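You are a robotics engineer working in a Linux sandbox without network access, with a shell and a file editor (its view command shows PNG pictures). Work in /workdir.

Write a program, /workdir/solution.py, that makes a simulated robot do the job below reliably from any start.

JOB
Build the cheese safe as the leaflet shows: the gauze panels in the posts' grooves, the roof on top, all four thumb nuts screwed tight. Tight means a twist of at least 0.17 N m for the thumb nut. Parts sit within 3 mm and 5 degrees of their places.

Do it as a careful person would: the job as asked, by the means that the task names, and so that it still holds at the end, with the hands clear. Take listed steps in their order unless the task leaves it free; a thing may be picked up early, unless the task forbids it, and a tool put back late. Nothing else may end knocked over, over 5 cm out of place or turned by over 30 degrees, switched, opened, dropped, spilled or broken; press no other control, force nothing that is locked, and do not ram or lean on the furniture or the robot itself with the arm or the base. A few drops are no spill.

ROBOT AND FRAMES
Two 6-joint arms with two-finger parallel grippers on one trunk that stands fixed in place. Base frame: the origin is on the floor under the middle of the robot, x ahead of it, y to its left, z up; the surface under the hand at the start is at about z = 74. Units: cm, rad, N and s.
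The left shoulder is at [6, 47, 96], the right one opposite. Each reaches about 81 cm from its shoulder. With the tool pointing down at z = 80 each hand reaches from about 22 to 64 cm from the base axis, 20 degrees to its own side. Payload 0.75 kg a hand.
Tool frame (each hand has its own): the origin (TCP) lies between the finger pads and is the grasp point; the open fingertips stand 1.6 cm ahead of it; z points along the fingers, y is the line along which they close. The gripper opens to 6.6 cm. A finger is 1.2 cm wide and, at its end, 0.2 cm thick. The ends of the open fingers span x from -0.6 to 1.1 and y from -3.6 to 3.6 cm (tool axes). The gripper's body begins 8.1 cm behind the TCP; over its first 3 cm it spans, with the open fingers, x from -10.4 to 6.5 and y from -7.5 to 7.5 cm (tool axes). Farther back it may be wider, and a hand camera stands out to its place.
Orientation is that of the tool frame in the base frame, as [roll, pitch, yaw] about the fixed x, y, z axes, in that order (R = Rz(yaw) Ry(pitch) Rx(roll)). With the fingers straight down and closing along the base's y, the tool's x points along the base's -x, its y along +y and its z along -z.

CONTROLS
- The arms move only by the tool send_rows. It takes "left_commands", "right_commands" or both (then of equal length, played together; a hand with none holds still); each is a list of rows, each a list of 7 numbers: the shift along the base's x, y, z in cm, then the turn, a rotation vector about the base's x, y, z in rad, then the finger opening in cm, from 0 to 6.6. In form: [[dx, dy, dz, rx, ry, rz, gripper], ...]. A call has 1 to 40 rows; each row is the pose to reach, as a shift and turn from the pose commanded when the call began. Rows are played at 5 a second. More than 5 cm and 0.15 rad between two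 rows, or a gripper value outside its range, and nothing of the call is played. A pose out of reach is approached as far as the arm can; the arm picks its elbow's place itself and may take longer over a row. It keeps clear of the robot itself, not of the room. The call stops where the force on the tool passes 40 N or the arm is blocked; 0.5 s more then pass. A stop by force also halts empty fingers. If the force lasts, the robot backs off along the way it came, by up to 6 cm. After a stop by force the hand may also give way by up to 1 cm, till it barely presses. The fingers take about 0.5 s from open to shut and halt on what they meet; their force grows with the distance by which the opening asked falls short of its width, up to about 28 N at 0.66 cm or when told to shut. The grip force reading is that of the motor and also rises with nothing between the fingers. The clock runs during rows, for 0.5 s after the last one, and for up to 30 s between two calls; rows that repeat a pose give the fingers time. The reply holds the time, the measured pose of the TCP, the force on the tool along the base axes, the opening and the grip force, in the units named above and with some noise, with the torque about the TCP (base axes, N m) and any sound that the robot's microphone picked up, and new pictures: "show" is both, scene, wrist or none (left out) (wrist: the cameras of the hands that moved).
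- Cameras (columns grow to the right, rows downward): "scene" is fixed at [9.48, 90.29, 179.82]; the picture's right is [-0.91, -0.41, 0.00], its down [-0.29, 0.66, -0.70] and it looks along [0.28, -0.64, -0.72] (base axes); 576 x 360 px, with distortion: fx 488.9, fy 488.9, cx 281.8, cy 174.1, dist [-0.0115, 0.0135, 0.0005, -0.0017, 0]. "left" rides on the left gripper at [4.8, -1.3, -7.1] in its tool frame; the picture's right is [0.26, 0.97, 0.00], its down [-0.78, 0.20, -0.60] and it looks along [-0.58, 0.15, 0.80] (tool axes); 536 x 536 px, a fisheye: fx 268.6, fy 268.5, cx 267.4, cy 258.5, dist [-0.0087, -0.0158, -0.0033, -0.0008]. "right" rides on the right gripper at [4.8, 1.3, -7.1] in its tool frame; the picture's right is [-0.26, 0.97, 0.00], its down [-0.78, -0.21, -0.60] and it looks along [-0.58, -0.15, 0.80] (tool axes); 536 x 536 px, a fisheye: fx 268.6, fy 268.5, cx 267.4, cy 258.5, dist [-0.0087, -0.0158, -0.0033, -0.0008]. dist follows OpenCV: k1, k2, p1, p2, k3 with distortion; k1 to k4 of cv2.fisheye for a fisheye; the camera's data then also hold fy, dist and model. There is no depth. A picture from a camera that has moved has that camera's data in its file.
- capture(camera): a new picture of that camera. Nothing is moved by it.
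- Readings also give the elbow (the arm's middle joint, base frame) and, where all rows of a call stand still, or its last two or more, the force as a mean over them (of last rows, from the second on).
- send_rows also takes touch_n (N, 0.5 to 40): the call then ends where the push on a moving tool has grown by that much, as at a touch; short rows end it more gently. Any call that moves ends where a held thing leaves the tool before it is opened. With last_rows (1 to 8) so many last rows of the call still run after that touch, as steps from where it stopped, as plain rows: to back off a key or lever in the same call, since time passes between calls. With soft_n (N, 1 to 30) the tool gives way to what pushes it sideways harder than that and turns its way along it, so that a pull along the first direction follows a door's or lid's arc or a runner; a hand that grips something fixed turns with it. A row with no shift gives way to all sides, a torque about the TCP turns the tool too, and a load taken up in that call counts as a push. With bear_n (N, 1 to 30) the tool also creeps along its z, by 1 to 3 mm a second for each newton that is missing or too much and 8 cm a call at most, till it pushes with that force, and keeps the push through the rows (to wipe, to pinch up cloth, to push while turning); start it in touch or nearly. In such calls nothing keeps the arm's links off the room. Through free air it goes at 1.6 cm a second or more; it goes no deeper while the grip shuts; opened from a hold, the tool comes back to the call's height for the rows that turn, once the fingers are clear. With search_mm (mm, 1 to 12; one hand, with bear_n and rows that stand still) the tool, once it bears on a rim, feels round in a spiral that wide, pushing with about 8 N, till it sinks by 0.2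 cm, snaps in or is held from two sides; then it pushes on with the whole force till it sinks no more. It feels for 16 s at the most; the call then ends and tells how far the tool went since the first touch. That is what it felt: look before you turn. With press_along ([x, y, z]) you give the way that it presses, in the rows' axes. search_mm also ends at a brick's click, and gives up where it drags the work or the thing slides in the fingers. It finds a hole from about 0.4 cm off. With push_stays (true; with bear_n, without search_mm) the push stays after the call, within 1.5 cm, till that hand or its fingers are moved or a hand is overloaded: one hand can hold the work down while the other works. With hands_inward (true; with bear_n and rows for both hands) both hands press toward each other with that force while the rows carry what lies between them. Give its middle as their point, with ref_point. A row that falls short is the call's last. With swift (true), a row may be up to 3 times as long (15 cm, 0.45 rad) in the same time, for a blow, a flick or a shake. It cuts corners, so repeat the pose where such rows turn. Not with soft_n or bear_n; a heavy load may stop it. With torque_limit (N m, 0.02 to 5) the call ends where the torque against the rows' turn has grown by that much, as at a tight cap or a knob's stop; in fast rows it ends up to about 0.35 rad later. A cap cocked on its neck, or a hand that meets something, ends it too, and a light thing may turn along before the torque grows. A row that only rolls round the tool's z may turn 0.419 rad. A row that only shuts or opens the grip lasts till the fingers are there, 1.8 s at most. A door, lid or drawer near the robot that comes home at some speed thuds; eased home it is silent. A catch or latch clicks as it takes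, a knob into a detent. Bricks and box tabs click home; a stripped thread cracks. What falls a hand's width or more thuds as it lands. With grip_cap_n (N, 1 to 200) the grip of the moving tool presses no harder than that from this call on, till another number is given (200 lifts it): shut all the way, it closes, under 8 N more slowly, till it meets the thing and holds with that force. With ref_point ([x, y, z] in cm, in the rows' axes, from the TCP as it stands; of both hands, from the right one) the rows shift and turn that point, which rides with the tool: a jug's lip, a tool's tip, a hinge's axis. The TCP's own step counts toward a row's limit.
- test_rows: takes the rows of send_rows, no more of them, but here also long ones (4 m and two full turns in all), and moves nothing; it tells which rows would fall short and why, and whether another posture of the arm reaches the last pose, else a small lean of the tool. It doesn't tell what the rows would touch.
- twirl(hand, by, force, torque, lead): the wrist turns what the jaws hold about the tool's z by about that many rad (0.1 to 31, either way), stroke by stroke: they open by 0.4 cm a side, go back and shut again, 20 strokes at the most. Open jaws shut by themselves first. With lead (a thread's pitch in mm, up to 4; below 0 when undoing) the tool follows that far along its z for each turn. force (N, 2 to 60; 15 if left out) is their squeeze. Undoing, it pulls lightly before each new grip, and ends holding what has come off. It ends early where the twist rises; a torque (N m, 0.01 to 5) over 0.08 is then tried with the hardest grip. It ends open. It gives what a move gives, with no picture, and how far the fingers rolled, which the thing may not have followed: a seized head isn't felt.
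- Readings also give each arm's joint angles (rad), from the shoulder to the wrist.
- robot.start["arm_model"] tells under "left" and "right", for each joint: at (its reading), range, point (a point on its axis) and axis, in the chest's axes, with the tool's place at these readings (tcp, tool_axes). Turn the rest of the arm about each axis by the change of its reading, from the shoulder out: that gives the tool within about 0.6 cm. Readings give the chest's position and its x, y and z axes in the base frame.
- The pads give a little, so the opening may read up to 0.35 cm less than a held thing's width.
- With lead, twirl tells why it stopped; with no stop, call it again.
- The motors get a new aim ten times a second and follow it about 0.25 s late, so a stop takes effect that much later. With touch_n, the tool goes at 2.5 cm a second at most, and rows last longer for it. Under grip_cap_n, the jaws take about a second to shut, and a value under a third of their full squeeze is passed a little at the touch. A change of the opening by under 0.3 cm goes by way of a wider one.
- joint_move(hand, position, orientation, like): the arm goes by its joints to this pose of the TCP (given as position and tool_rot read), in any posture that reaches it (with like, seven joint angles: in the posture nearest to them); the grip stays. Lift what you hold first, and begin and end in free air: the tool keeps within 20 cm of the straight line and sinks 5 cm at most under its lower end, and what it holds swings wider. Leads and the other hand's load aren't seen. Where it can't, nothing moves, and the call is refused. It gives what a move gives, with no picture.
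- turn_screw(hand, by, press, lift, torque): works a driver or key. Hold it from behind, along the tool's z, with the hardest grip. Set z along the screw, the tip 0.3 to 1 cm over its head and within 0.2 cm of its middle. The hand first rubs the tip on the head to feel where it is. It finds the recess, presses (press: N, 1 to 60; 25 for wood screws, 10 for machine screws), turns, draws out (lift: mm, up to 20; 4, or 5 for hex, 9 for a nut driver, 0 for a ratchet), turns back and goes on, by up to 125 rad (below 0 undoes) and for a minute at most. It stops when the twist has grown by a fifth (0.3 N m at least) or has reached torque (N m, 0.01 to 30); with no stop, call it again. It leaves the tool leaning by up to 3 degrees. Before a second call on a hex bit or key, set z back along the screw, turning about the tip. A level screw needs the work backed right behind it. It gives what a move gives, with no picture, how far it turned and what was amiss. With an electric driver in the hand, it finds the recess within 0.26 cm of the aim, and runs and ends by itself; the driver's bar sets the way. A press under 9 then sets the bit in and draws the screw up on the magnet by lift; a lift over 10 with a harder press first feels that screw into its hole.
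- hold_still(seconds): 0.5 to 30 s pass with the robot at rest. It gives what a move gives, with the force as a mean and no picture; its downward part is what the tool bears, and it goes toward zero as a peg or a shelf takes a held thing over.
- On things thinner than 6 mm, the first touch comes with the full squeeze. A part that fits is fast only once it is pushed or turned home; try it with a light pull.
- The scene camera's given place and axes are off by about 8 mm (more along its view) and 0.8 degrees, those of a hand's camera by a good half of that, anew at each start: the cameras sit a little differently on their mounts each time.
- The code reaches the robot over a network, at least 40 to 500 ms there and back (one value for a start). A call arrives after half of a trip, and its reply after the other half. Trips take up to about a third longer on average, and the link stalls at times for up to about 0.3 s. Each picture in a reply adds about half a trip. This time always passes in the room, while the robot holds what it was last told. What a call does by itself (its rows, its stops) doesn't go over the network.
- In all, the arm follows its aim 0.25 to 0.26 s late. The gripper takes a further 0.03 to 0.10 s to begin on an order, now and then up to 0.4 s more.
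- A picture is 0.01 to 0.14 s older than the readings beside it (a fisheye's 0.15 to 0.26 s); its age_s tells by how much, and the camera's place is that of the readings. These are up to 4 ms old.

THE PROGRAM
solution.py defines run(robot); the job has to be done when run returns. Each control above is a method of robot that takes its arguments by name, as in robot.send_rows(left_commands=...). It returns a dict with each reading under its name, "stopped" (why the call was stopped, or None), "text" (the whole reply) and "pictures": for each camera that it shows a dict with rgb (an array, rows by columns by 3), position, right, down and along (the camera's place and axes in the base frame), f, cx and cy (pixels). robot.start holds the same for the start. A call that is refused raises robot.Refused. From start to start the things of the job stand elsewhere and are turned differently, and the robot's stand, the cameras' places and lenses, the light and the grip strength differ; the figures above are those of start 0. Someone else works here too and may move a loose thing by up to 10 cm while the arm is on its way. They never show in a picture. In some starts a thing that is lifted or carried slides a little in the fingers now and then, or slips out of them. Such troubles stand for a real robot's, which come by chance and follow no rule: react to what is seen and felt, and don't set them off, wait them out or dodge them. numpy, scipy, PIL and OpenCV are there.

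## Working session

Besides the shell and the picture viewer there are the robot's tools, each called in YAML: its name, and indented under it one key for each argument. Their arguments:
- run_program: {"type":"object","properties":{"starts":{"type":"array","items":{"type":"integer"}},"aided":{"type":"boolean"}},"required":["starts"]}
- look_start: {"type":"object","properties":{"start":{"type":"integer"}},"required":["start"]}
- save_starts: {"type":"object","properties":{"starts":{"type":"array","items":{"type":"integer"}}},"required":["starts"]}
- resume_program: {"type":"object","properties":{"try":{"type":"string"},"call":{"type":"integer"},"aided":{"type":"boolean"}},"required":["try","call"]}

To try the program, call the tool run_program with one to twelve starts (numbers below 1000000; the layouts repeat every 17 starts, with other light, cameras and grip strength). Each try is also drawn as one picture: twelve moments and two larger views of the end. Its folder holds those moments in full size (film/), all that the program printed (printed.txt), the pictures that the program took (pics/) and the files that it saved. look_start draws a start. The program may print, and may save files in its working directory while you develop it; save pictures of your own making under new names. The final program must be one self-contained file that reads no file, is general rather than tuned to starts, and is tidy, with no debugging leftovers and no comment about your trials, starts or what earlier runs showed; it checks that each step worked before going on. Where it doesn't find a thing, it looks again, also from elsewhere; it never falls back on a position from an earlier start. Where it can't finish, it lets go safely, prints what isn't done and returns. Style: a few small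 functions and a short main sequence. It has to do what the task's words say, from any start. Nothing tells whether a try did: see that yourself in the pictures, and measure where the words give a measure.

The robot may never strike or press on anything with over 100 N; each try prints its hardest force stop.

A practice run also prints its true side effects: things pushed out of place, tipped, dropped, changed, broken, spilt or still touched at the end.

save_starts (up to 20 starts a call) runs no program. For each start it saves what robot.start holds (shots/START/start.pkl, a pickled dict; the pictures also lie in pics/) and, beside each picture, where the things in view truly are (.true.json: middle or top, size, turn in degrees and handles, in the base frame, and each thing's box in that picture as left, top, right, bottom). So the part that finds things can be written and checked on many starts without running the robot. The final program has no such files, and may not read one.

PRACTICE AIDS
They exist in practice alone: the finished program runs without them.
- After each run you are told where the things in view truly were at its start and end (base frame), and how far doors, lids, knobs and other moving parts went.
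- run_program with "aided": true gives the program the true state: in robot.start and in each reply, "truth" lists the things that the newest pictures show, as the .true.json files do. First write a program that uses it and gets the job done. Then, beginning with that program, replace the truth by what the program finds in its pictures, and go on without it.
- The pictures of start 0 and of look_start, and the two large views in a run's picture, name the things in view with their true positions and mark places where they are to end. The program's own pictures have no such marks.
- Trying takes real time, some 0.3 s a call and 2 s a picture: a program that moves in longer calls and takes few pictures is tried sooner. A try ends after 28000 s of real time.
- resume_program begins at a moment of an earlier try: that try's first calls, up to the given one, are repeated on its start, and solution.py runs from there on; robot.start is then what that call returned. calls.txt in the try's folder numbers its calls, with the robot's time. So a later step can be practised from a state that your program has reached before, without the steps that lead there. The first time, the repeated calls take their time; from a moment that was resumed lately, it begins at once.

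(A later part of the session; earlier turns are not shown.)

```bash
cd /workdir; cat dev/job.py
```

```text
# ---------------------------------------------------------------- choosing grips

def obstacles(bench, place, *but):
    """Points on the edges of the things round a place."""
    eye = place + (0, 0, 100)
    points = np.concatenate([np.r_[b.outline(eye, 0.02)[0], apply(b.T, b.points)] for b in bench.things(*but)])
    return points[np.linalg.norm(points - place, axis=1) < 24]


def clearance(T, opening, points):
    """About how near the hand at T comes to the points."""
    x, y, z = apply(inv(T), points).T
    body = np.max([np.abs(x + 1.95) - 8.45, np.abs(y) - 7.5, z + 8.1], 0)
    camera = np.max([np.abs(x - 5) - 2, np.abs(y) - 3.5, z + 5.8], 0)
    fingers = np.max([np.abs(x - 0.2) - 1.1 + 0.3 * z, np.abs(y) - opening / 2 - 0.9 + 0.45 * z, z - 1.6], 0)
    return np.min([body, camera, fingers + 0.5], initial=9)


def effort(arm, T, lift, opening, points):
    """The cost of working at T and of lifting straight up from there; over 100 where it cannot be done."""
    cost = arm.strain(T)
    if cost < 100:
        room = clearance(T, opening, points)
        cost += arm.strain(raised(T, lift)) + 20 * (1 + T[2, 2]) + 100 * (room < 0.3) + 10 * max(0, 1.5 - room)
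    return cost


def ways_to_hold(bench, part, T, depth, more=np.zeros((0, 3))):
    """For each arm and grip, the least effort of handling the part at T, and the turn of the part that gives it."""
    points = np.r_[obstacles(bench, T[:3, 3], part), more]
    turns = [pose(R=rot_z(2 * PI * k / part.turns)) for k in range(part.turns)]
    costs = np.array([[[effort(arm, T @ turn @ grip, depth + 1, part.opening, points) for turn in turns]
                       for grip in part.grips] for arm in bench.arms])
    return costs.min(2), np.array(turns)[costs.argmin(2)]


def route(bench, part, goals, stages=(), upright=False):
    """The cheapest way to a goal, with a new grip at a stage where needed: its cost, and the first leg's
    arm, grip on the part, seat, and grip on the seat."""
    def ways(seat):
        return ways_to_hold(bench, part, seat.T, seat.depth)

    here, turn = ways_to_hold(bench, part, part.T, part.seat.depth)
    legs = [(seat, *ways(seat)) for seat in goals]
    for _, costs, _ in legs if upright else ():
        costs[:, 1:] += 100
    if min((here + costs).min() for _, costs, _ in legs) > 25:
        last = np.min([costs for _, costs, _ in legs], 0)
        legs += [(seat, costs + 15 + (costs + last).min(), turns) for seat in stages for costs, turns in [ways(seat)]]
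    seat, costs, turns = min(legs, key=lambda leg: (here + leg[1]).min())
    a, g = np.unravel_index((here + costs).argmin(), here.shape)
    return (here + costs).min(), bench.arms[a], turn[a, g] @ part.grips[g], seat, turns[a, g] @ inv(turn[a, g])


# ---------------------------------------------------------------- picking and putting

# A panel's shift along its side, how far its first and its second end are outside their grooves, and its height.
LATCHING = ((-0.95, 0.3, 2.2, 1.5), (-0.95, 0.3, 2.2, -0.8), (0, 0.3, 2.1, -0.8), (0, -0.35, 1.9, -0.8), (1.0, 0.1, 1.9, -0.8),
            (1.0, 0, 0.3, -0.8), (0, 0, 0.3, -0.8), (0, -0.1, -0.4, -0.8), (0, 0.35, 0.35, -1.0), (0, 0, 0, -2.5))
PAST_THREAD = -0.42
RETRIES = ((0, 0), (0, 0), (0, 0), (0.1, 0.1), (-0.1, -0.1), (0.1, -0.1), (-0.1, 0.1), (0, 0))


def approach(bench, arm, body, grip, opening):
    """Hover over a grip and look. True if the body shows there; else it is looked for and False returned."""
    before = body.T
    bench.travel(arm, arm.column(body.T @ grip, (body.T @ grip)[2, 3] + 5)[-1], opening=opening, look=True)
    if body.root in bench.look(arm, body)[1]:
        return np.linalg.norm((body.T @ grip - before @ grip)[:3, 3]) < 2.0
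    bench.travel(arm, arm.column(body.T @ grip, bench.top() + 14)[-1], look=True)
    if body.root not in bench.look(arm, body)[1]:
        body.root.found = False
        bench.survey()
    if not body.root.found:
        raise Failure('the %s is lost' % body.root.name)
    return False


def pick(bench, arm, part, grip):
    """Grip a part. False if it is not in the fingers then."""
    if not approach(bench, arm, part, grip, part.opening):
        return False
    arm.move(*arm.line(part.T @ grip), speed=0.5)
    arm.grip(0)
    note('say', 'pick', part.name, arm.hand, untwist(inv(part.T @ grip) @ arm.tool.T), arm.gap)  # DEV
    part.root.doubt(NUDGED)
    if abs(arm.gap - part.width) > 0.25:
        arm.grip(part.opening)
        return False
    shift = untwist(inv(arm.tool.T) @ part.T @ grip) * (1, 0, 1, 0, 1, 0)
    part.seat = Seat(part.parent, part.state, part.seat.depth)
    part.put(arm.tool.T @ twist(shift) @ inv(grip), arm.tool, sigmas(0.15, 0.1, 0.02, 0.03))
    arm.held = part
    lift = part.seat.depth + 1
    arm.move(*arm.line(raised(arm.tool.T, lift)), speed=0.4)
    return True


def entry(bench, part, seat):
    """Poses in the seat's frame that lead a part in. A panel sinks between the posts at a slant; then each end in turn
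    tips its post back a little and sweeps across it, so that the groove drops over the edge."""
    if seat not in bench.grooves:
        return [pose((0, 0, seat.depth + z)) for z in (1.6, 0.7, -0.9 if seat.depth else -0.75 if seat in bench.studs else -0.15)]
    return [pose((x, -(first + second) / 2, seat.depth + z), rot_z((second - first) / np.ptp(part.points[:, 0])))
            for x, first, second, z in LATCHING]


def post_lean(bench, arm, groove):
    """How far the tops of the posts beside a panel are out of place, as the other hand sees them."""
    posts = sorted(bench.posts, key=lambda post: abs(flat(post.T) - flat(groove.T)))[:2]
    for post in posts:
        post.doubt(sigmas(0, 0, 0.05, 0.02))
    bench.look(bench.watch(arm, groove.T[:3, 3]), bench.base)
    lean = max(np.hypot(*apply(inv(post.seat.T) @ post.T, (0, 0, POST_HEIGHT))[:2]) for post in posts)
    note('say', 'post lean', lean, ['%.2f/%d' % (p.score, p.count) for p in posts])  # DEV
    for post in posts:
        post.put(post.seat.T, bench.base, SEATED)
    return lean


def lower(bench, arm, seat, turn):
    """Line the held part up over its seat, see that it enters, and push it home."""
    part, steps = arm.held, entry(bench, arm.held, seat)

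    def goal(step):
        return seat.T @ step @ turn @ inv(part.state)

    def miss():
        return abs(flat(part.T) - flat(seat.T))

    def observe(slid, turned, in_doubt=False):
        part.loosen(slid, turned)
        bench.look(arm, seat.parent)
        if part is bench.roof or in_doubt and part in bench.posts:
            part.loosen(0.1 * in_doubt, 0.05 * in_doubt)
            bench.look(bench.watch(arm, seat.T[:3, 3]), seat.parent)
        note('say', 'at', part.name, untwist(inv(seat.T) @ part.T @ inv(turn)), part.height(seat), 'in hand', inv(part.state)[:3, 3], 'lean %.0f' % np.degrees(np.arccos(-part.state[2, 2])), '%.2f' % part.score, arm.gap, arm.reply[arm.hand + '_contact_force'])  # DEV

    def sinks(path, speed, halts=False):
        arm.move(*map(goal, path), speed=speed, free=False, look=True, halts=halts)
        observe(0.05, 0.06)
        return part.height(seat) < max(path[-1][2, 3] + 0.55, 0.35) and miss() < (0.3 if seat in bench.studs else 1)

    def enters(shift, doubt):
        if seat in bench.grooves:
            return sinks([shift @ step for step in steps], 0.4, True) and post_lean(bench, arm, seat) < doubt
        return sinks([shift @ step for step in steps], 0.15) and (seat not in bench.studs or part.height(seat) > PAST_THREAD)

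    for attempt, (x, y) in enumerate(RETRIES):
        if miss() > 3:
            bench.travel(arm, arm.nearest(goal(steps[0]), REACH - 0.5), look=True)
        else:
            arm.move(raised(arm.tool.T, (seat.T @ steps[0] - part.T)[2, 3]), goal(steps[0]), speed=0.5, look=True, halts=True)
        observe(0.25, 0.04, attempt > 0)
        if miss() < 3 and enters(pose((x, y, 0)), 0.27 + 0.08 * attempt):
            if not seat.depth or sinks([pose((0, 0, z)) for z in np.linspace(steps[-1][2, 3], -0.35, 5)[1:]], 0.35):
                return
        if seat.parent:
            seat.parent.root.doubt(NUDGED)
    raise Misfit('the %s does not go into its place' % part.name)


def release(bench, arm, seat, turn):
    """Let go of the held part in its seat, rise, and see that it is there."""
    part, arm.held = arm.held, None
    arm.grip(part.opening)
    part.put(seat.T @ turn, seat.parent, SEATED if seat.depth else sigmas(0.12, 0.02, 0.001, 0))
    part.seat = seat
    part.root.doubt(NUDGED)
    for rise in (6, 6):
        arm.move(*arm.column(arm.tool.T, arm.tool.T[2, 3] + rise), speed=0.6, look=True)
        bench.look(arm, part)
        note('say', 'placed', untwist(inv(seat.T @ turn) @ part.T), part.score, part.count)  # DEV
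        if part.score > 0.17:
            return
    raise Slipped('the %s is not where it was put' % part.name)


def goes_in(bench, arm, seat, turn):
    """Lower the held part into its seat. If it will not go, put it back for a new grip and give False."""
    try:
        lower(bench, arm, seat, turn)
        return True
    except Misfit:
        note('say', 'MISFIT')  # DEV
        lower(bench, arm, arm.held.seat, np.eye(4))
        release(bench, arm, arm.held.seat, np.eye(4))
        return False


def retrieve(bench, arm, part, seats):
    """Find a part that has fallen: at one of the seats, or lying about."""
    part.lose()
    near = [seat for seat in seats if abs(flat(seat.T) - flat(part.T)) < 4]
    bench.travel(arm, arm.column(arm.tool.T, bench.top() + 12)[-1], opening=OPEN, look=True)
    view = bench.look(arm)[0]
    for seat in near:
        part.put(raised(seat.T, min(seat.depth / 2, 0.8)), seat.parent, sigmas(0.5, 0.7, 0.05, 0.06) if seat.depth else ASTRAY)
        if lock(view, [part], 0.45):
            part.seat = seat
            return
        part.lose()
    bench.scan(arm)
    bench.survey()
    if not part.found:
        raise Failure('the %s fell and cannot be found' % part.name)


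def bring(bench, part, goals, stages=(), upright=False, finish=release):
    """Move a part to one of the goals, and finish there."""
    for _ in range(9):
        cost, arm, grip, seat, turn = route(bench, part, goals, stages, upright)
        note('say', 'route', part.name, cost, arm.hand, 'lean', np.degrees(np.arccos(-grip[2, 2])), seat.T[:3, 3], seat in goals)  # DEV
        if cost > 100:
            raise Failure('the %s cannot be reached' % part.name)
        try:
            if pick(bench, arm, part, grip) and goes_in(bench, arm, seat, turn):
                if seat in goals:
                    return finish(bench, arm, seat, turn)
                release(bench, arm, seat, turn)
        except Slipped:
            note('say', 'SLIPPED')  # DEV
            retrieve(bench, arm, part, (part.seat, Seat(seat.parent, seat.state @ turn, seat.depth)))
    raise Failure('the %s could not be moved' % part.name)


# ---------------------------------------------------------------- sliding the base to where the arms can build on it

WALL_OPENING = 2.5


def cells(places):
    """The map's cells at places given as x + iy."""
    return tuple(np.clip(np.round((part - GRID[0, 0, k]) / CELL).astype(int), 0, GRID.shape[k] - 1)
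                 for k, part in enumerate((places.real, places.imag)))


def room_round(bodies):
    """For each cell, about how far it is from the bodies."""
    points = np.dstack([GRID, np.full(GRID.shape[:2], TABLE_Z + 0.4)])
    return np.min([b.gap(points) for b in bodies], 0)


def front_edge(bench):
    """Where the table begins, but never close to the robot's stand."""
    x, band = GRID[:, 0, 0], bench.bare[:, np.abs(GRID[0, :, 1] - 5) < 35]
    beyond = (x < 40) & (8 * (band > 0).sum(1) < (band < 0).sum(1))
    return np.max(x[beyond] + CELL, initial=21)


def overreach(hand, place, z, along=0, lean=0.0):
    """The cost of the stretch for work at a place, with the tool leaning either way along a line."""
    radius = np.min([abs(place + s * along * HAND * np.sin(lean) - complex(*shoulder(hand)[:2])) for s in (-1, 1)], 0)
    stretch = np.hypot(radius, z + HAND * np.cos(lean) - shoulder(hand)[2])
    return np.maximum(stretch - 55, 0) ** 2 + 30 * np.maximum(stretch - 58, 0) ** 2


def from_base(points, place, turn):
    """How far points lie from the base if it stands at that place and turn."""
    p = (points - place) / turn
    return np.hypot(np.maximum(abs(p.real) - 10.7, 0), np.maximum(abs(p.imag) - 8.7, 0))


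def choose_site(bench):
    """The best pose for the base that it can be slid to, what is gained by that, and the nuts that are in the way."""
    start, yaw = flat(bench.base.T), heading(bench.base.T)
    x, y, angle = np.reshape(np.meshgrid(np.arange(-24, 9), np.arange(-15, 25), np.radians(np.arange(-90, 91, 10))), (3, -1, 1))
    place, turn = start + x + 1j * y, np.exp(1j * (yaw + angle))
    corners = CORNERS @ (1, 1j)
    sides = np.roll(corners, -1) - corners
    studs = np.min([overreach(hand, place + turn * corners, 90.5) for hand in SIDE], 0)
    panels = overreach('left', place + turn * (corners + sides / 2), 96.5, turn * sides / abs(sides), 0.2)
    roof = np.min([overreach('right', place, 91.5, turn, lean) + 25 * lean for lean in (0.35, 0.52, 0.7)], 0)
    inside = (place + turn * corners).real.min(1) - front_edge(bench)
    cost = (studs + panels).sum(1) + roof[:, 0] + np.maximum(3.5 - inside, 0) ** 2 / 2 + 30 * np.maximum(0.5 - inside, 0) ** 2
    cost += 0.05 * np.hypot(x, y)[:, 0] + abs(angle[:, 0])
    rim = (corners[:, None] + sides[:, None] * np.arange(8) / 8).ravel()
    rim = rim.real * 10.7 / 8.5 + 1j * rim.imag * 8.7 / 6.5
    room, outer = room_round(bench.large[1:]), (start + np.exp(1j * yaw) * rim).real.max()
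    nuts = [nut for nut in bench.nuts if nut.found]
    in_way = np.zeros((len(place), len(nuts)), bool)
    for share in (0.3, 0.5, 0.7, 0.85, 1):
        at, by = start + share * (place - start), np.exp(1j * (yaw + share ** 2 * angle))
        least = room[cells(at + by * rim)].min(1)
        cost += 4 * np.maximum(1 + share - least, 0) ** 2 + 150 * (least < 0.1) + np.maximum((at + by * rim).real.max(1) - outer, 0) ** 2
        in_way |= from_base(np.array([flat(nut.T) for nut in nuts]), at, by) < (2 if share < 1 else 4.5)
    best = (cost + 6 * in_way.sum(1)).argmin()
    stay = (abs(x) + abs(y) + abs(angle)).argmin()
    note('say', 'site', place[best], np.degrees(yaw + angle[best]), cost[best], cost[stay], 'edge', front_edge(bench), studs[best], panels[best])  # DEV
    site = pose((place[best, 0].real, place[best, 0].imag, bench.base.T[2, 3]), rot_z(yaw + angle[best, 0]))
    return site, cost[stay] - cost[best], [nut for nut, near in zip(nuts, in_way[best]) if near]


def free_spots(bench, near, site, count=15):
    """Seats on bare table, clear of the things and of the base's site, nearest first."""
    places = GRID @ (1, 1j)
    free = cv2.erode((bench.bare > 0).astype(np.uint8), np.ones((13, 13))) & (room_round(bench.large) > 5) & (room_round(bench.nuts) > 5)
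    free &= (from_base(places, flat(site), np.exp(1j * heading(site))) > 11) & (places.real > front_edge(bench) + 6)
    spots = sorted(places[::10, ::10][free[::10, ::10] > 0], key=lambda p: abs(p - flat(near.T)))
    return [Seat(None, pose((p.real, p.imag, TABLE_Z))) for p in spots[:count]]


def on_way(start, end, share):
    """A pose on the base's way: it moves off first and turns later."""
    return pose(start[:3, 3] + share * (end - start)[:3, 3], rot_z(heading(start) + share ** 2 * heading(end @ inv(start))))


def wall_grip(bench, site):
    """The arm and the grip on the thin wall beside a socket that get the base farthest on its way, and how far."""
    shares, options = np.linspace(0, 1, 5), []
    stops, points = [on_way(bench.base.T, site, share) for share in shares], obstacles(bench, bench.base.T[:3, 3], bench.base)
    for corner, out in ((corner, np.sign(corner) * axis) for corner in CORNERS for axis in np.eye(2)):
        for grip in grips(0, np.degrees(np.arctan2(out[1], out[0])) + np.array([-90, 90]), (0, 10), back=0.26, up=0.77):
            grip = pose(np.r_[corner + 1.52 * out, 0]) @ grip
            for arm in bench.arms:
                costs = np.maximum.accumulate([effort(arm, T @ grip, 1.5, WALL_OPENING, points) for T in stops])[1:]
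                costs += 100 * np.cumsum(np.abs(np.diff([arm.angles(T @ grip)[5] for T in stops])) > 2)
                options += [(cost + 80 * (1 - share), arm, grip, T) for cost, share, T in zip(costs, shares[1:], stops[1:])]
    cost, arm, grip, end = min(options, key=lambda option: option[0])
    note('say', 'slide', cost, np.linalg.norm(end - site), arm.hand, grip[:3, 3])  # DEV
    if cost > 100:
        raise Failure('the base cannot be reached')
    return arm, grip, end


def slide(bench, site):
    """Pinch the base at a socket and slide it toward the site."""
    base = bench.base
    arm, grip, end = wall_grip(bench, site)
    if not approach(bench, arm, base, grip, WALL_OPENING):
        return
    arm.move(*arm.line(raised(base.T @ grip, 1.5)), base.T @ grip, speed=0.3, free=False)
    note('say', 'in', untwist(inv(base.T @ grip) @ arm.tool.T))  # DEV
    if (arm.tool.T - base.T @ grip)[2, 3] < 0.35:
        arm.grip(0)
        goal = raised(arm.tool.T, 0.15)
        for _ in range(3):
            start, hold = base.T, inv(base.T) @ arm.tool.T
            poses = [on_way(start, end, share) @ inv(start) @ goal for share in np.linspace(0.1, 1, 10)]
            if np.linalg.norm(untwist(inv(start) @ end) * (1, 1, 0, 0, 0, 10)) < 0.7 or arm.strain(poses[-1]) > 100:
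                break
            goal = poses[-1]
            arm.move(*poses, speed=0.5, free=False, look=True)
            T = arm.tool.T @ inv(hold)
            base.put(pose(np.r_[T[:2, 3], start[2, 3]], rot_z(heading(T))), None, ASTRAY)
            bench.look(arm, base)
            note('say', 'slid', untwist(inv(end) @ T), untwist(inv(end) @ base.T), arm.gap, arm.reply[arm.hand + '_contact_force'])  # DEV
        arm.ease()
        arm.grip(WALL_OPENING)
        base.doubt(ASTRAY)
    arm.move(*arm.line(raised(arm.tool.T, 1.5)), *arm.column(raised(arm.tool.T, 1.5), bench.top() + 8), speed=0.6, look=True)
    bench.look(arm, base)


def hemmed_in(bench, nut, site):
    """Whether the finished safe would keep the hands from a nut."""
    safe = apply(site, np.mgrid[-10.7:10.7:12j, -8.7:8.7:10j, 0:11:7j].reshape(3, -1).T)
    return ways_to_hold(bench, nut, nut.T, 0, safe)[0].min() > ways_to_hold(bench, nut, nut.T, 0)[0].min() + 30


def place_base(bench):
    """Slide the base within reach if it is not, and take the nuts out of its way."""
    if len(bench.vacant(bench.sockets)) < 4:  # DEV
        return  # DEV
    for _ in range(10):
        site, gain, in_way = choose_site(bench)
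        if gain <= 4:
            site, in_way = bench.base.T, []
        in_way += [nut for nut in bench.nuts if nut.found and hemmed_in(bench, nut, site)]
        if in_way:
            bring(bench, in_way[0], free_spots(bench, in_way[0], site))
        elif gain > 4:
            slide(bench, site)
        else:
            return
    raise Failure('the base could not be brought within reach')


# ---------------------------------------------------------------- the leaflet's steps

ROLL, FREE_RUN, PITCH, OFF_CENTRE = 2.85, 32.7, 0.1, pose((-0.15, 0, 0))
TIGHT, WRIST_FRICTION, SEATING, FULL_TWIST = 0.17, 0.12, 0.2, 0.41


def find_parts(bench):
    bench.survey(6)
    if any(not body.found for body in bench.large):
        raise Failure('some things are not to be seen: ' + ', '.join(body.name for body in bench.missing()))


def set_posts(bench):
    for socket in bench.vacant(bench.sockets):
        stages = [Seat(bench.base, s.state @ pose(R=rot_z(k * PI / 2)), s.depth)
                  for s in bench.vacant(bench.sockets) if s is not socket for k in range(4)]
        post = min((p for p in bench.posts if p.seat not in bench.sockets), key=lambda p: route(bench, p, [socket], stages[-4:])[0])
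        bring(bench, post, [socket], stages)
        note('state', bench)  # DEV


def set_panels(bench):
    for groove in bench.vacant(bench.grooves):
        long = abs(groove.state[1, 3]) > 1
        bring(bench, next(p for p in bench.panels if p.seat not in bench.grooves and (p.points.max(0)[0] > 7) == long), [groove])
        note('state', bench)  # DEV


def set_roof(bench):
    if bench.vacant([bench.crown]):
        bring(bench, bench.roof, [bench.crown])


def rolled(start, angle):
    """Commands that only roll the hand, clockwise as seen from above for a positive angle."""
    return [start @ pose(R=rot_z(a)) for a in np.linspace(0, angle, int(abs(angle) / 0.41) + 2)]


def stroke(arm, nut, angle, push=0.25):
    """Turn the gripped nut on, with a light push if it is far, and give the torque that this takes at the end."""
    before = arm.roll
    aims = rolled(raised(arm.neutral(), -push), angle) if angle > 0.4 else [arm.aim @ pose(R=rot_z(angle))] * 2
    arm.send(aims)
    nut.turned += arm.roll - before
    note('nut', 'stroke %.2f' % nut.turned, arm, nut)  # DEV
    return arm.reply[arm.hand + '_wrist_torque'][2]


def regrip(arm, nut, T, roll):
    """Open, come back to the pose T with the hand at another roll, and shut with the nut toward the middle of the pads."""
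    q = np.r_[arm.angles(T)[:5], arm.joints.q[5]]
    aims = [arm.aim] * 2 + rolled(fk(arm.hand, q + np.mean(arm.play(q), 0)), roll - arm.roll)
    aims += [aims[-1] @ OFF_CENTRE] * 2
    arm.send(aims, [nut.opening] * (len(aims) - 1) + [0])
    note('nut', 'regrip', arm, nut)  # DEV


def turn_on(arm, nut):
    """Turn the nut as far as one grip goes: fast while it must run free, then step by step. Gives the torque it bore."""
    torques, borne = [0.0], 0.0
    while borne < FULL_TWIST and arm.roll < ROLL - 0.15 and len(torques) < 40:
        if torques[-1] < borne - 0.07 > 0.15 or sum(t > SEATING for t in torques) > 9 or abs(arm.gap - nut.width) > 0.3:
            break
        angle = 0.07 if max(torques) > SEATING else max(min(FREE_RUN - nut.turned, ROLL - arm.roll), 0.15)
        torques.append(stroke(arm, nut, angle))
        borne = max(borne, np.mean(torques[-2:]))
    return borne


def screw_down(arm, nut, T):
    """Screw a nut down till it bears well over the twist asked for. Where the pads slip on its knurls, they grip
    anew a little farther on. Gives the highest torque that was read."""
    level, seated, limit = T[2, 3], [], max(nut.turned, FREE_RUN) + 6
    for _ in range(14):
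        borne = turn_on(arm, nut)
        seated += [borne] if borne > SEATING else []
        if borne >= FULL_TWIST or len(seated) == 4 or nut.turned > limit or abs(arm.gap - nut.width) > 0.3:
            break
        regrip(arm, nut, T, arm.roll + 0.3 if borne > SEATING and arm.roll < ROLL - 1 else -ROLL)
        T = raised(T, 0.6 * (level - arm.tool.T[2, 3]))
    note('say', 'TWIST', seated, nut.turned)  # DEV
    return max(seated, default=0)


def start_nut(bench, arm, seat, turn):
    """Turn the nut that has been set on its stud into the thread."""
    arm.held.turned = 0.0
    stroke(arm, arm.held, ROLL - arm.roll, push=0.8)
    release(bench, arm, seat, raised(turn, -0.1))


def tighten(bench, stud):
    """Screw down the nut that is on a stud, and give the twist that it bore."""
    nut = next(nut for nut in bench.nuts if nut.seat is stud)
    costs, turns = ways_to_hold(bench, nut, nut.T, 0)
    a = costs[:, 0].argmin()
    arm, grip = bench.arms[a], turns[a, 0] @ nut.grips[0]
    if not approach(bench, arm, nut, grip, nut.opening):
        return 0.0
    T = pose(np.r_[nut.T[:2, 3], bench.crown.T[2, 3] + ROOF_THICKNESS + 1.9], (nut.T @ grip)[:3, :3])
    arm.move(*arm.line(T @ OFF_CENTRE), speed=0.5)
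    arm.grip(0)
    borne = screw_down(arm, nut, T) - WRIST_FRICTION
    arm.held = nut
    try:
        release(bench, arm, stud, pose((0, 0, max(-0.05 - nut.turned * PITCH / 2 / PI, ROOF_THICKNESS - STUD_HEIGHT))))
    except Slipped:
        if borne <= TIGHT:
            retrieve(bench, arm, nut, [stud])
    return borne


def start_nuts(bench):
    bench.survey()
    if bench.missing():
        raise Failure('a thumb nut is not to be seen')
    stages = [Seat(bench.roof, pose((x, y, ROOF_THICKNESS))) for x in (-3.5, 3.5) for y in (-5.5, 5.5)]
    for stud in bench.vacant(bench.studs):
        nut = min((n for n in bench.nuts if n.seat not in bench.studs), key=lambda n: abs(flat(n.T) - flat(stud.T)))
        bring(bench, nut, [stud], stages, upright=True, finish=start_nut)
        note('state', bench)  # DEV


def set_nuts(bench):
    """Start all four nuts, then tighten them crosswise."""
    for stud in bench.studs[::2] + bench.studs[1::2]:
        for margin in (0.08, 0.06, 0.03, 0, 0):
            start_nuts(bench)
            borne = tighten(bench, stud)
            if borne > TIGHT + margin:
                print('A thumb nut is tight, with a twist of about %.2f N m.' % borne)
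                break
        else:
            raise Failure('a thumb nut does not come tight')


def let_go(bench):
    """Put back what a hand still holds, or else set it down where it is, and take both hands away."""
    for arm in sorted(bench.arms, key=lambda arm: not arm.held):
        try:
            if arm.held:
                lower(bench, arm, arm.held.seat, np.eye(4))
        except Failure:
            if arm.held:
                arm.move(*arm.line(raised(arm.tool.T, TABLE_Z - arm.held.T[2, 3])), speed=0.3, free=False, touch_n=15)
        if arm.held or arm.opening < 2:
            arm.held = None
            arm.grip(4)
        bench.park(arm)


def main(robot):
    bench = Bench(robot)
    steps = [('finding the parts', find_parts), ('placing the base', place_base), ('the posts', set_posts), ('the panels', set_panels),
             ('the roof', set_roof), ('the thumb nuts', set_nuts)]
    if note('resume', bench):  # DEV
        steps.pop(0)  # DEV
    try:
        while steps:
            steps[0][1](bench)
            steps.pop(0)
            note('state', bench)  # DEV
    except (Failure, robot.Refused) as reason:
        print('Stopped, as %s. Not done: %s.' % (reason, ', '.join(name for name, _ in steps)))
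    let_go(bench)
```

```bash
cd /workdir; cat dev/arm.py dev/bench.py
```

```text
# ---------------------------------------------------------------- one arm

MOUNT = dict(left=(4.78, -1.26, -7.03, -0.5441, -0.4185, 1.264), right=(4.83, 1.25, -7.01, -0.4485, -0.5822, 1.7588))
SWAY = sigmas(0.06, 0.06, 0.002, 0.002)
OPEN, REACH, EASY_REACH = 6.6, 59.3, 57.5


class Failure(Exception):
    """A step did not work."""


class Slipped(Failure):
    """The part has left the fingers."""


class Misfit(Failure):
    """The held part does not go into its place."""


def row_length(a, b):
    """The step between two poses, as a share of the longest row."""
    step = untwist(inv(a) @ b)
    return max(np.linalg.norm(step[:3]) / 4.8, np.linalg.norm(step[3:]) / 0.146, 1e-4)


def between(a, b, count):
    return [a @ twist(untwist(inv(a) @ b) * (k + 1) / count) for k in range(count)]


class Arm:
    """Moves the true tool, as calibrated by the pictures, and makes up for the friction in the joints."""

    def __init__(self, robot, belief, hand):
        self.robot, self.hand, self.opening, self.held, self.stopped = robot, hand, OPEN, None, None
        self.joints = Joints(belief, hand)
        self.tool = Frame(belief, np.eye(4), self.joints, SWAY)
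        self.camera = Frame(belief, twist(MOUNT[hand]), self.tool, sigmas(0.4, 0.4, 0.012, 0.012))
        self.fingers = [Body(belief, 'finger', finger_shape(s), parent=self.tool) for s in (-1, 1)]
        self.read(robot.start)
        self.aim, self.samples = self.neutral(), 0

    def read(self, reply):
        q = ik(self.hand, read_tool(reply, self.hand))
        keep = np.exp(-np.linalg.norm(q - self.joints.q) / 0.4)
        self.tool.state = twist(keep * untwist(self.tool.state))
        self.tool.doubt(SWAY * np.sqrt(1 - keep ** 2), keep)
        self.joints.q, self.reply, self.gap = q, reply, reply[self.hand + '_finger_gap']
        self.roll = SIDE[self.hand] * q[5]
        for side, finger in zip((-1, 1), self.fingers):
            finger.state = pose((0, side * self.gap / 2, 0))

    def neutral(self):
        """The command that keeps the arm where it is without a push."""
        return fk(self.hand, self.joints.q + np.mean(self.play(self.joints.q), 0))

    def ease(self):
        self.send(between(self.aim, self.neutral(), 2 + int(row_length(self.aim, self.neutral()))))

    def angles(self, T):
        return ik(self.hand, T @ inv(self.tool.state)) - self.joints.state

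    def wrist(self, T):
        return T[:3, 3] - HAND * T[:3, 2] - shoulder(self.hand)

    def strain(self, T):
        """Near zero for an easy pose; over 100 for one past the reach or a joint's end, or too near the robot's stand."""
        stretch = np.linalg.norm(self.wrist(T))
        if stretch > REACH:
            return 100 + stretch
        q = self.angles(T)
        room = min((q - LOW).min(), (HIGH - q).min())
        stand = (T[2, 3] < 86.5) * (19.8 + 3.2 * abs(T[0, 1]) + 7 * T[0, 2] + 0.5 * (85 - T[2, 3]) - T[0, 3])
        return max(0, stretch - 55.5) ** 2 + 6 * max(0, stand) ** 2 + 100 * (room < 0.06) + 10 * max(0, 0.3 - room) + 0.2 * abs(q[5])

    def nearest(self, T, reach=EASY_REACH):
        """The pose, drawn in toward the shoulder as far as the reach demands."""
        w = self.wrist(T)
        share = np.sqrt(max(reach ** 2 - w[2] ** 2, 1)) / np.hypot(*w[:2])
        return pose(np.r_[w[:2], 0] * min(0, share - 1)) @ T

    def play(self, q):
        """How far each joint's command leads the joint while it falls, and while it rises."""
        radius = np.hypot(*self.wrist(fk(self.hand, q))[:2])
        return 1e-3 * np.array([[-1.8, -4 - 0.85 * radius, -11.5, -1.9, -4, -2.8], [1.8, 4 - 0.2 * radius, 2.2, 1.9, 4, 2.8]])

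    def send(self, aims, opening=None, **options):
        openings = np.broadcast_to(self.opening if opening is None else opening, len(aims))
        rows = [[*(T[:3, 3] - self.aim[:3, 3]), *rotvec(T[:3, :3] @ self.aim[:3, :3].T), o] for T, o in zip(aims, openings)]
        self.aim, self.opening = aims[-1], openings[-1]
        self.read(self.robot.send_rows(**{self.hand + '_commands': np.array(rows).tolist()}, **options))
        self.stopped = self.reply['stopped'] or ('out of reach' if 'out of reach' in self.reply['text'] else None)
        if self.stopped:
            self.aim, self.samples = self.neutral(), 0
        if self.held and abs(self.gap - self.held.width) > 0.35:
            part, self.held = self.held, None
            raise Slipped('the %s slipped out of the fingers' % part.name)

    def paced(self, stops, speed):
        """Joint angles, row by row, that pass through the stops and start and end gently."""
        poses = [fk(self.hand, q) for q in stops]
        mark = np.cumsum([0] + [row_length(a, b) for a, b in zip(poses, poses[1:])])
        count = int(1.25 * mark[-1] / speed) + 4
        pace = np.minimum(np.minimum(np.arange(count), np.arange(count)[::-1]) + 0.5, 3.5)
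        return np.transpose([np.interp(np.cumsum(pace) / pace.sum(), mark / mark[-1], column) for column in stops.T])

    def course(self, goals):
        """Commands that lead the joints through the given angles, and the way each joint goes last."""
        q, lead, way, aims = self.joints.q, ik(self.hand, self.aim) - self.joints.q, np.zeros(6), [self.aim]
        for goal in goals:
            moves = np.abs(goal - q) > 3e-4
            way = np.where(moves, np.sign(goal - q), way)
            lead, q = np.where(way == 0, lead, np.where(way < 0, *self.play(goal))), np.where(moves, goal, q)
            aim = fk(self.hand, q + lead)
            aims += between(aims[-1], aim, int(row_length(aims[-1], aim)) + 1)
        return aims[1:], way

    def move(self, *poses, speed=1.0, opening=None, free=True, look=False, halts=False, **options):
        """Go through the poses. free: nothing is touched at the end, so the joints' lead can be taken as usual."""
        before = self.joints.q
        stops = np.array([before] + [np.clip(self.angles(T), LOW + 0.03, HIGH - 0.03) for T in poses])
        legs = [stops[k:k + 2] for k in range(len(poses))] if halts else [stops]
        aims, way = self.course(np.concatenate([self.paced(leg, speed) for leg in legs]))
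        aims += aims[-1:] * (1 + look)
        for first in range(0, len(aims), 40):
            last = first + 40 >= len(aims)
            self.send(aims[first:first + 40], opening, **options, **({'show': 'wrist'} if look and last else {}))
            if self.stopped:
                return False
        q = self.joints.q
        lead, usual = ik(self.hand, self.aim) - q, np.where(way < 0, *self.play(q))
        note('move', self, poses[-1], way, lead, usual)  # DEV
        if free:
            self.samples += 1
            gain = max(1 / self.samples, 0.15) * (way != 0) * (np.abs(q - before) > 3e-3)
            self.aim = fk(self.hand, q + lead + gain * (usual - lead))
        return True

    def line(self, T):
        """Poses on the straight line from the tool to T."""
        return between(self.tool.T, T, 1 + int(2.5 * row_length(self.tool.T, T)))

    def column(self, T, z):
        """Poses from T up to the level z, as straight up as the reach allows."""
        reach, height = max(EASY_REACH, np.linalg.norm(self.wrist(T))), max(z - T[2, 3], 0)
        return [self.nearest(raised(T, h), reach) for h in np.linspace(0, height, 1 + int(np.ceil(height / 3)))]

    def bearing(self, T):
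        """A pose as its place, its yaw from the arm's direction, and its lean."""
        R = rot_z(-self.direction(T[:3, 3])) @ T[:3, :3]
        return np.r_[T[:3, 3], np.arctan2(-R[0, 1], R[1, 1]), -np.arcsin(R[2, 0])]

    def direction(self, point):
        return np.arctan2(*(point - shoulder(self.hand))[1::-1])

    def way(self, T, z):
        """Poses that lead up to the level z, across with the load kept level, and down to T."""
        up, back = self.column(self.tool.T, z), self.column(T, z)
        across = np.linspace(self.bearing(up[-1]), self.bearing(back[-1]), 9)[1:-1]
        return up[1:] + [self.nearest(pose(b[:3], down(self.direction(b[:3]) + b[3], b[4]))) for b in across] + back[::-1]

    def grip(self, opening, **options):
        self.send([self.aim] * 2, opening, **options)

    def view(self):
        """A picture from where the arm rests."""
        if self.hand not in (self.reply.get('pictures') or {}) or self.reply is self.robot.start:
            self.send([self.aim], show='wrist')
        picture, self.reply = self.reply['pictures'][self.hand], dict(self.reply, pictures=None)
        return View(picture, self.camera)


# ---------------------------------------------------------------- the bench and what stands on it

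SEATED, NUDGED, ASTRAY = sigmas(0.08, 0.05, 0.01, 0.015), sigmas(0.1, 0.003, 0, 0.01), sigmas(0.6, 0.02, 0.001, 0.06)
LOOKOUTS = (((38, 14, 105), -20, 0), ((52, 20, 104), 10, 15), ((38, 42, 104), -100, -5),
            ((56, 42, 103), -20, 15), ((30, 22, 104), -70, -5), ((42, 2, 103), -45, 25))


def grips(height, yaws, leans, back=0.0, up=0.0):
    return [pose((0, 0, height), down(np.radians(yaw), np.radians(lean))) @ pose((-back, 0, -up)) for yaw in yaws for lean in leans]


# For each kind of part: its grips, its width between the fingers, and in how many turns it looks the same.
HANDLING = dict(post=(grips(8.6, (0, 90, 180, 270), (0, 12, 24, 36), back=0.3), 2.3, 1),
                panel=(grips(9.1, [0], (0, 10, 20)), 0.5, 2),
                roof=(grips(2.9, [0], (0, 10, 20, 30, 40)), 1.8, 2),
                nut=(grips(0.85, [0], [0], up=0.98) + grips(0.85, [0], (15, 30, 40), back=0.3, up=1.1), 2.25, 12))


class Seat:
    """A pose for a part, on a parent body or in the room, and how deep the part goes in there."""

    def __init__(self, parent, state, depth=0.0):
        self.parent, self.state, self.depth = parent, state, depth

    @property
    def T(self):
        return self.parent.T @ self.state if self.parent else self.state


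class Part(Body):
    """A body that is handled, and the seat that it is in."""

    def __init__(self, belief, name, solids, seat=Seat(None, pose((0, 0, TABLE_Z)))):
        super().__init__(belief, name, solids, seat.state, seat.parent, SEATED)
        self.seat, (self.grips, self.width, self.turns) = seat, HANDLING[name]
        self.opening, self.turned = self.width + 1.7, 0.0

    def loosen(self, shift, turn):
        """Allow for the part having slid and turned between the fingers."""
        self.doubt(np.array([shift, 0.02, shift, 0.005, turn, 0.005]), about=inv(self.state))

    def refit(self, view):
        """Find how far the held part has slid down and swung in the fingers."""
        saved, results = self.belief.save(), []
        for drop, swing in ((drop, swing) for drop in (0, 0.6, 1.2, 1.8) for swing in (-0.12, 0, 0.12)):
            self.state = pose(R=rot_y(swing)) @ inv(self.parent.T) @ raised(self.T, -drop)
            self.loosen(0.25, 0.06)
            results.append((fit(view, [self]), self.belief.save()))
            self.belief.restore(saved)
        self.score, state = max(results, key=lambda r: r[0])
        if self.score > 0.35:
            self.belief.restore(state)
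        return self.score > 0.35

    def lose(self):
        """Forget where the part is."""
        self.seat = Seat(None, pose(np.r_[self.T[:2, 3], TABLE_Z]))
        self.state, self.parent, self.found = self.seat.state, None, False

    def height(self, seat):
        """How far the highest corner of its foot is from home in the seat."""
        lowest = self.points[:, 2].min()
        return apply(inv(seat.T) @ self.T, self.points[self.points[:, 2] == lowest])[:, 2].max() - lowest


class Bench:
    """The arms, the things on the table, and a map of where the table shows bare."""

    def __init__(self, robot):
        self.belief = belief = Belief()
        self.arms = [Arm(robot, belief, hand) for hand in SIDE]
        self.base = Body(belief, 'base', BASE, pose((0, 0, TABLE_Z + 2)))
        post_holder = Body(belief, 'post holder', POST_HOLDER, pose((0, 0, TABLE_Z + 2), rot_z(-PI / 2)))
        panel_holder = Body(belief, 'panel holder', PANEL_HOLDER, pose((0, 0, TABLE_Z + 2.2), rot_z(-PI / 2)))
        self.posts = [Part(belief, 'post', POST, Seat(post_holder, pose((x, 0, 0)), 1.3)) for x in POST_SLOTS]
        self.panels = [Part(belief, 'panel', panel_shape(n), Seat(panel_holder, pose((0, y, -1.7)), 1.7)) for y, n in PANEL_SLOTS]
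        self.roof, self.nuts = Part(belief, 'roof', ROOF), [Part(belief, 'nut', NUT) for _ in range(4)]
        self.large, self.bare = [self.base, panel_holder, self.roof, post_holder], np.zeros(GRID.shape[:2])
        self.sockets = [Seat(self.base, pose(np.r_[CORNERS[k], 0], rot_z(k * PI / 2)), 1.3) for k in range(4)]
        self.grooves = [Seat(self.base, pose(np.r_[CORNERS[k] + CORNERS[k - 3], 0] / 2, rot_z(k * PI / 2)), POST_HEIGHT) for k in range(4)]
        self.crown = Seat(self.base, pose((0, 0, POST_HEIGHT)), STUD_HEIGHT)
        self.studs = [Seat(self.base, pose(np.r_[corner, POST_HEIGHT + STUD_HEIGHT])) for corner in CORNERS]

    def vacant(self, seats):
        """The seats that hold no part yet, the farthest from the left shoulder first."""
        taken = [b.seat for b in self.belief.frames if isinstance(b, Part)]
        return sorted((s for s in seats if s not in taken), key=lambda s: -np.linalg.norm(s.T[:3, 3] - shoulder('left')))

    def things(self, *but):
        return [b for b in self.belief.bodies() if b.name != 'finger' and b not in but]

    def top(self):
        """The level above all that stands on the table."""
        return max([TABLE_Z + 13.5] + [apply(b.T, b.points)[:, 2].max() for b in self.things() if b.root.parent is None])

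    def look(self, arm, wanted=None):
        """Fit what is near to a new picture, and search it for the wanted thing if that is not in its place."""
        view = arm.view()
        note('before', self, arm)  # DEV
        arm.joints.doubt(np.full(6, 3e-4))
        if arm.gap > 0.3:
            lock(view, arm.fingers)
        roots = [b for b in self.things() if b.root is b and np.linalg.norm((b.T - arm.tool.T)[:2, 3]) < 3 * b.points.max() + 8]
        wanted = wanted and wanted.root
        shown = []
        for body in sorted(roots, key=lambda b: (b.name == 'nut', b is not wanted)):
            body.doubt(NUDGED / 10)
            if lock(view, body.family()) or (body is wanted or body.parent) and self.recover(view, body):
                shown.append(body)
        note('view', view, arm, roots, shown)  # DEV
        return view, shown

    def recover(self, view, body):
        """Find a thing again that has been moved, or has slid in the fingers."""
        if body.parent:
            return body.refit(view)
        saved = self.belief.save()
        body.doubt(ASTRAY)
        if lock(view, body.family(), 0.45):
            return True
        self.belief.restore(saved)
        return find_nut(view, body, body.T[:3, 3], 14) if body.name == 'nut' else search(view, body, 14)

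    def missing(self):
        return [b for b in self.large + self.nuts if not b.found]

    def survey(self, least=0):
        """Look round with both hands from at least so many places, and from more as long as something is missing."""
        stops = [(arm, *lookout) for half in (LOOKOUTS[:3], LOOKOUTS[3:]) for arm in self.arms for lookout in half]
        for k, (arm, (x, y, z), yaw, lean) in enumerate(stops):
            if k < least or self.missing():
                side = -SIDE[arm.hand]
                self.travel(arm, pose((x, side * y, z), down(np.radians(side * yaw), np.radians(lean))), look=True)
                self.scan(arm)

    def scan(self, arm):
        view, shown = self.look(arm)
        for body in self.large:
            if not body.found:
                search(view, body, 200)
            elif body not in shown and not body.parent and not lock(view, body.family(), 0.45):
                search(view, body, 14)
        levels = [(np.array([40, 0, TABLE_Z]), 200)] + [(apply(self.roof.T, (0, 0, ROOF_THICKNESS)), 14)] * bool(self.roof.parent)
        for nut in self.nuts:
            if not nut.found and not any(find_nut(view, nut, *level) for level in levels):
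                break
        f, seen = from_above(view, TABLE_Z, covered(view, self.belief.bodies()))
        self.bare += seen * np.where(could_be('table', f), 1, -1)
        note('view', view, arm, self.large + self.nuts, [b for b in self.large + self.nuts if b.found])  # DEV

    def travel(self, arm, T, **options):
        """Take the hand to T over the top of everything, with the other hand out of the way."""
        for other in self.arms:
            if other is not arm:
                self.park(other)
        hang = -(apply(arm.held.T, arm.held.points) - arm.tool.T[:3, 3])[:, 2].min() if arm.held else 0
        if not arm.move(*arm.way(T, self.top() + max(hang, 2) + 2.5), **options):
            raise Failure('the %s arm was stopped on its way: %s' % (arm.hand, arm.stopped))

    def watch(self, worker, place):
        """The other hand, set to look at a place from its own side."""
        arm = next(other for other in self.arms if other is not worker)
        yaw = arm.direction(place)
        post = pose(np.r_[place[:2] - 21 * rot_z(yaw)[:2, 0], 102], down(yaw, 0.7))
        if np.linalg.norm((arm.tool.T - post)[:3, 3]) > 3:
            arm.move(*arm.way(post, 100), look=True)
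        return arm

    def park(self, arm):
        rest = pose((27, -45 * SIDE[arm.hand], 101), down(0))
        if np.linalg.norm((arm.tool.T - rest)[:3, 3]) > 5:
            arm.move(*arm.way(rest, self.top() + 5))
```

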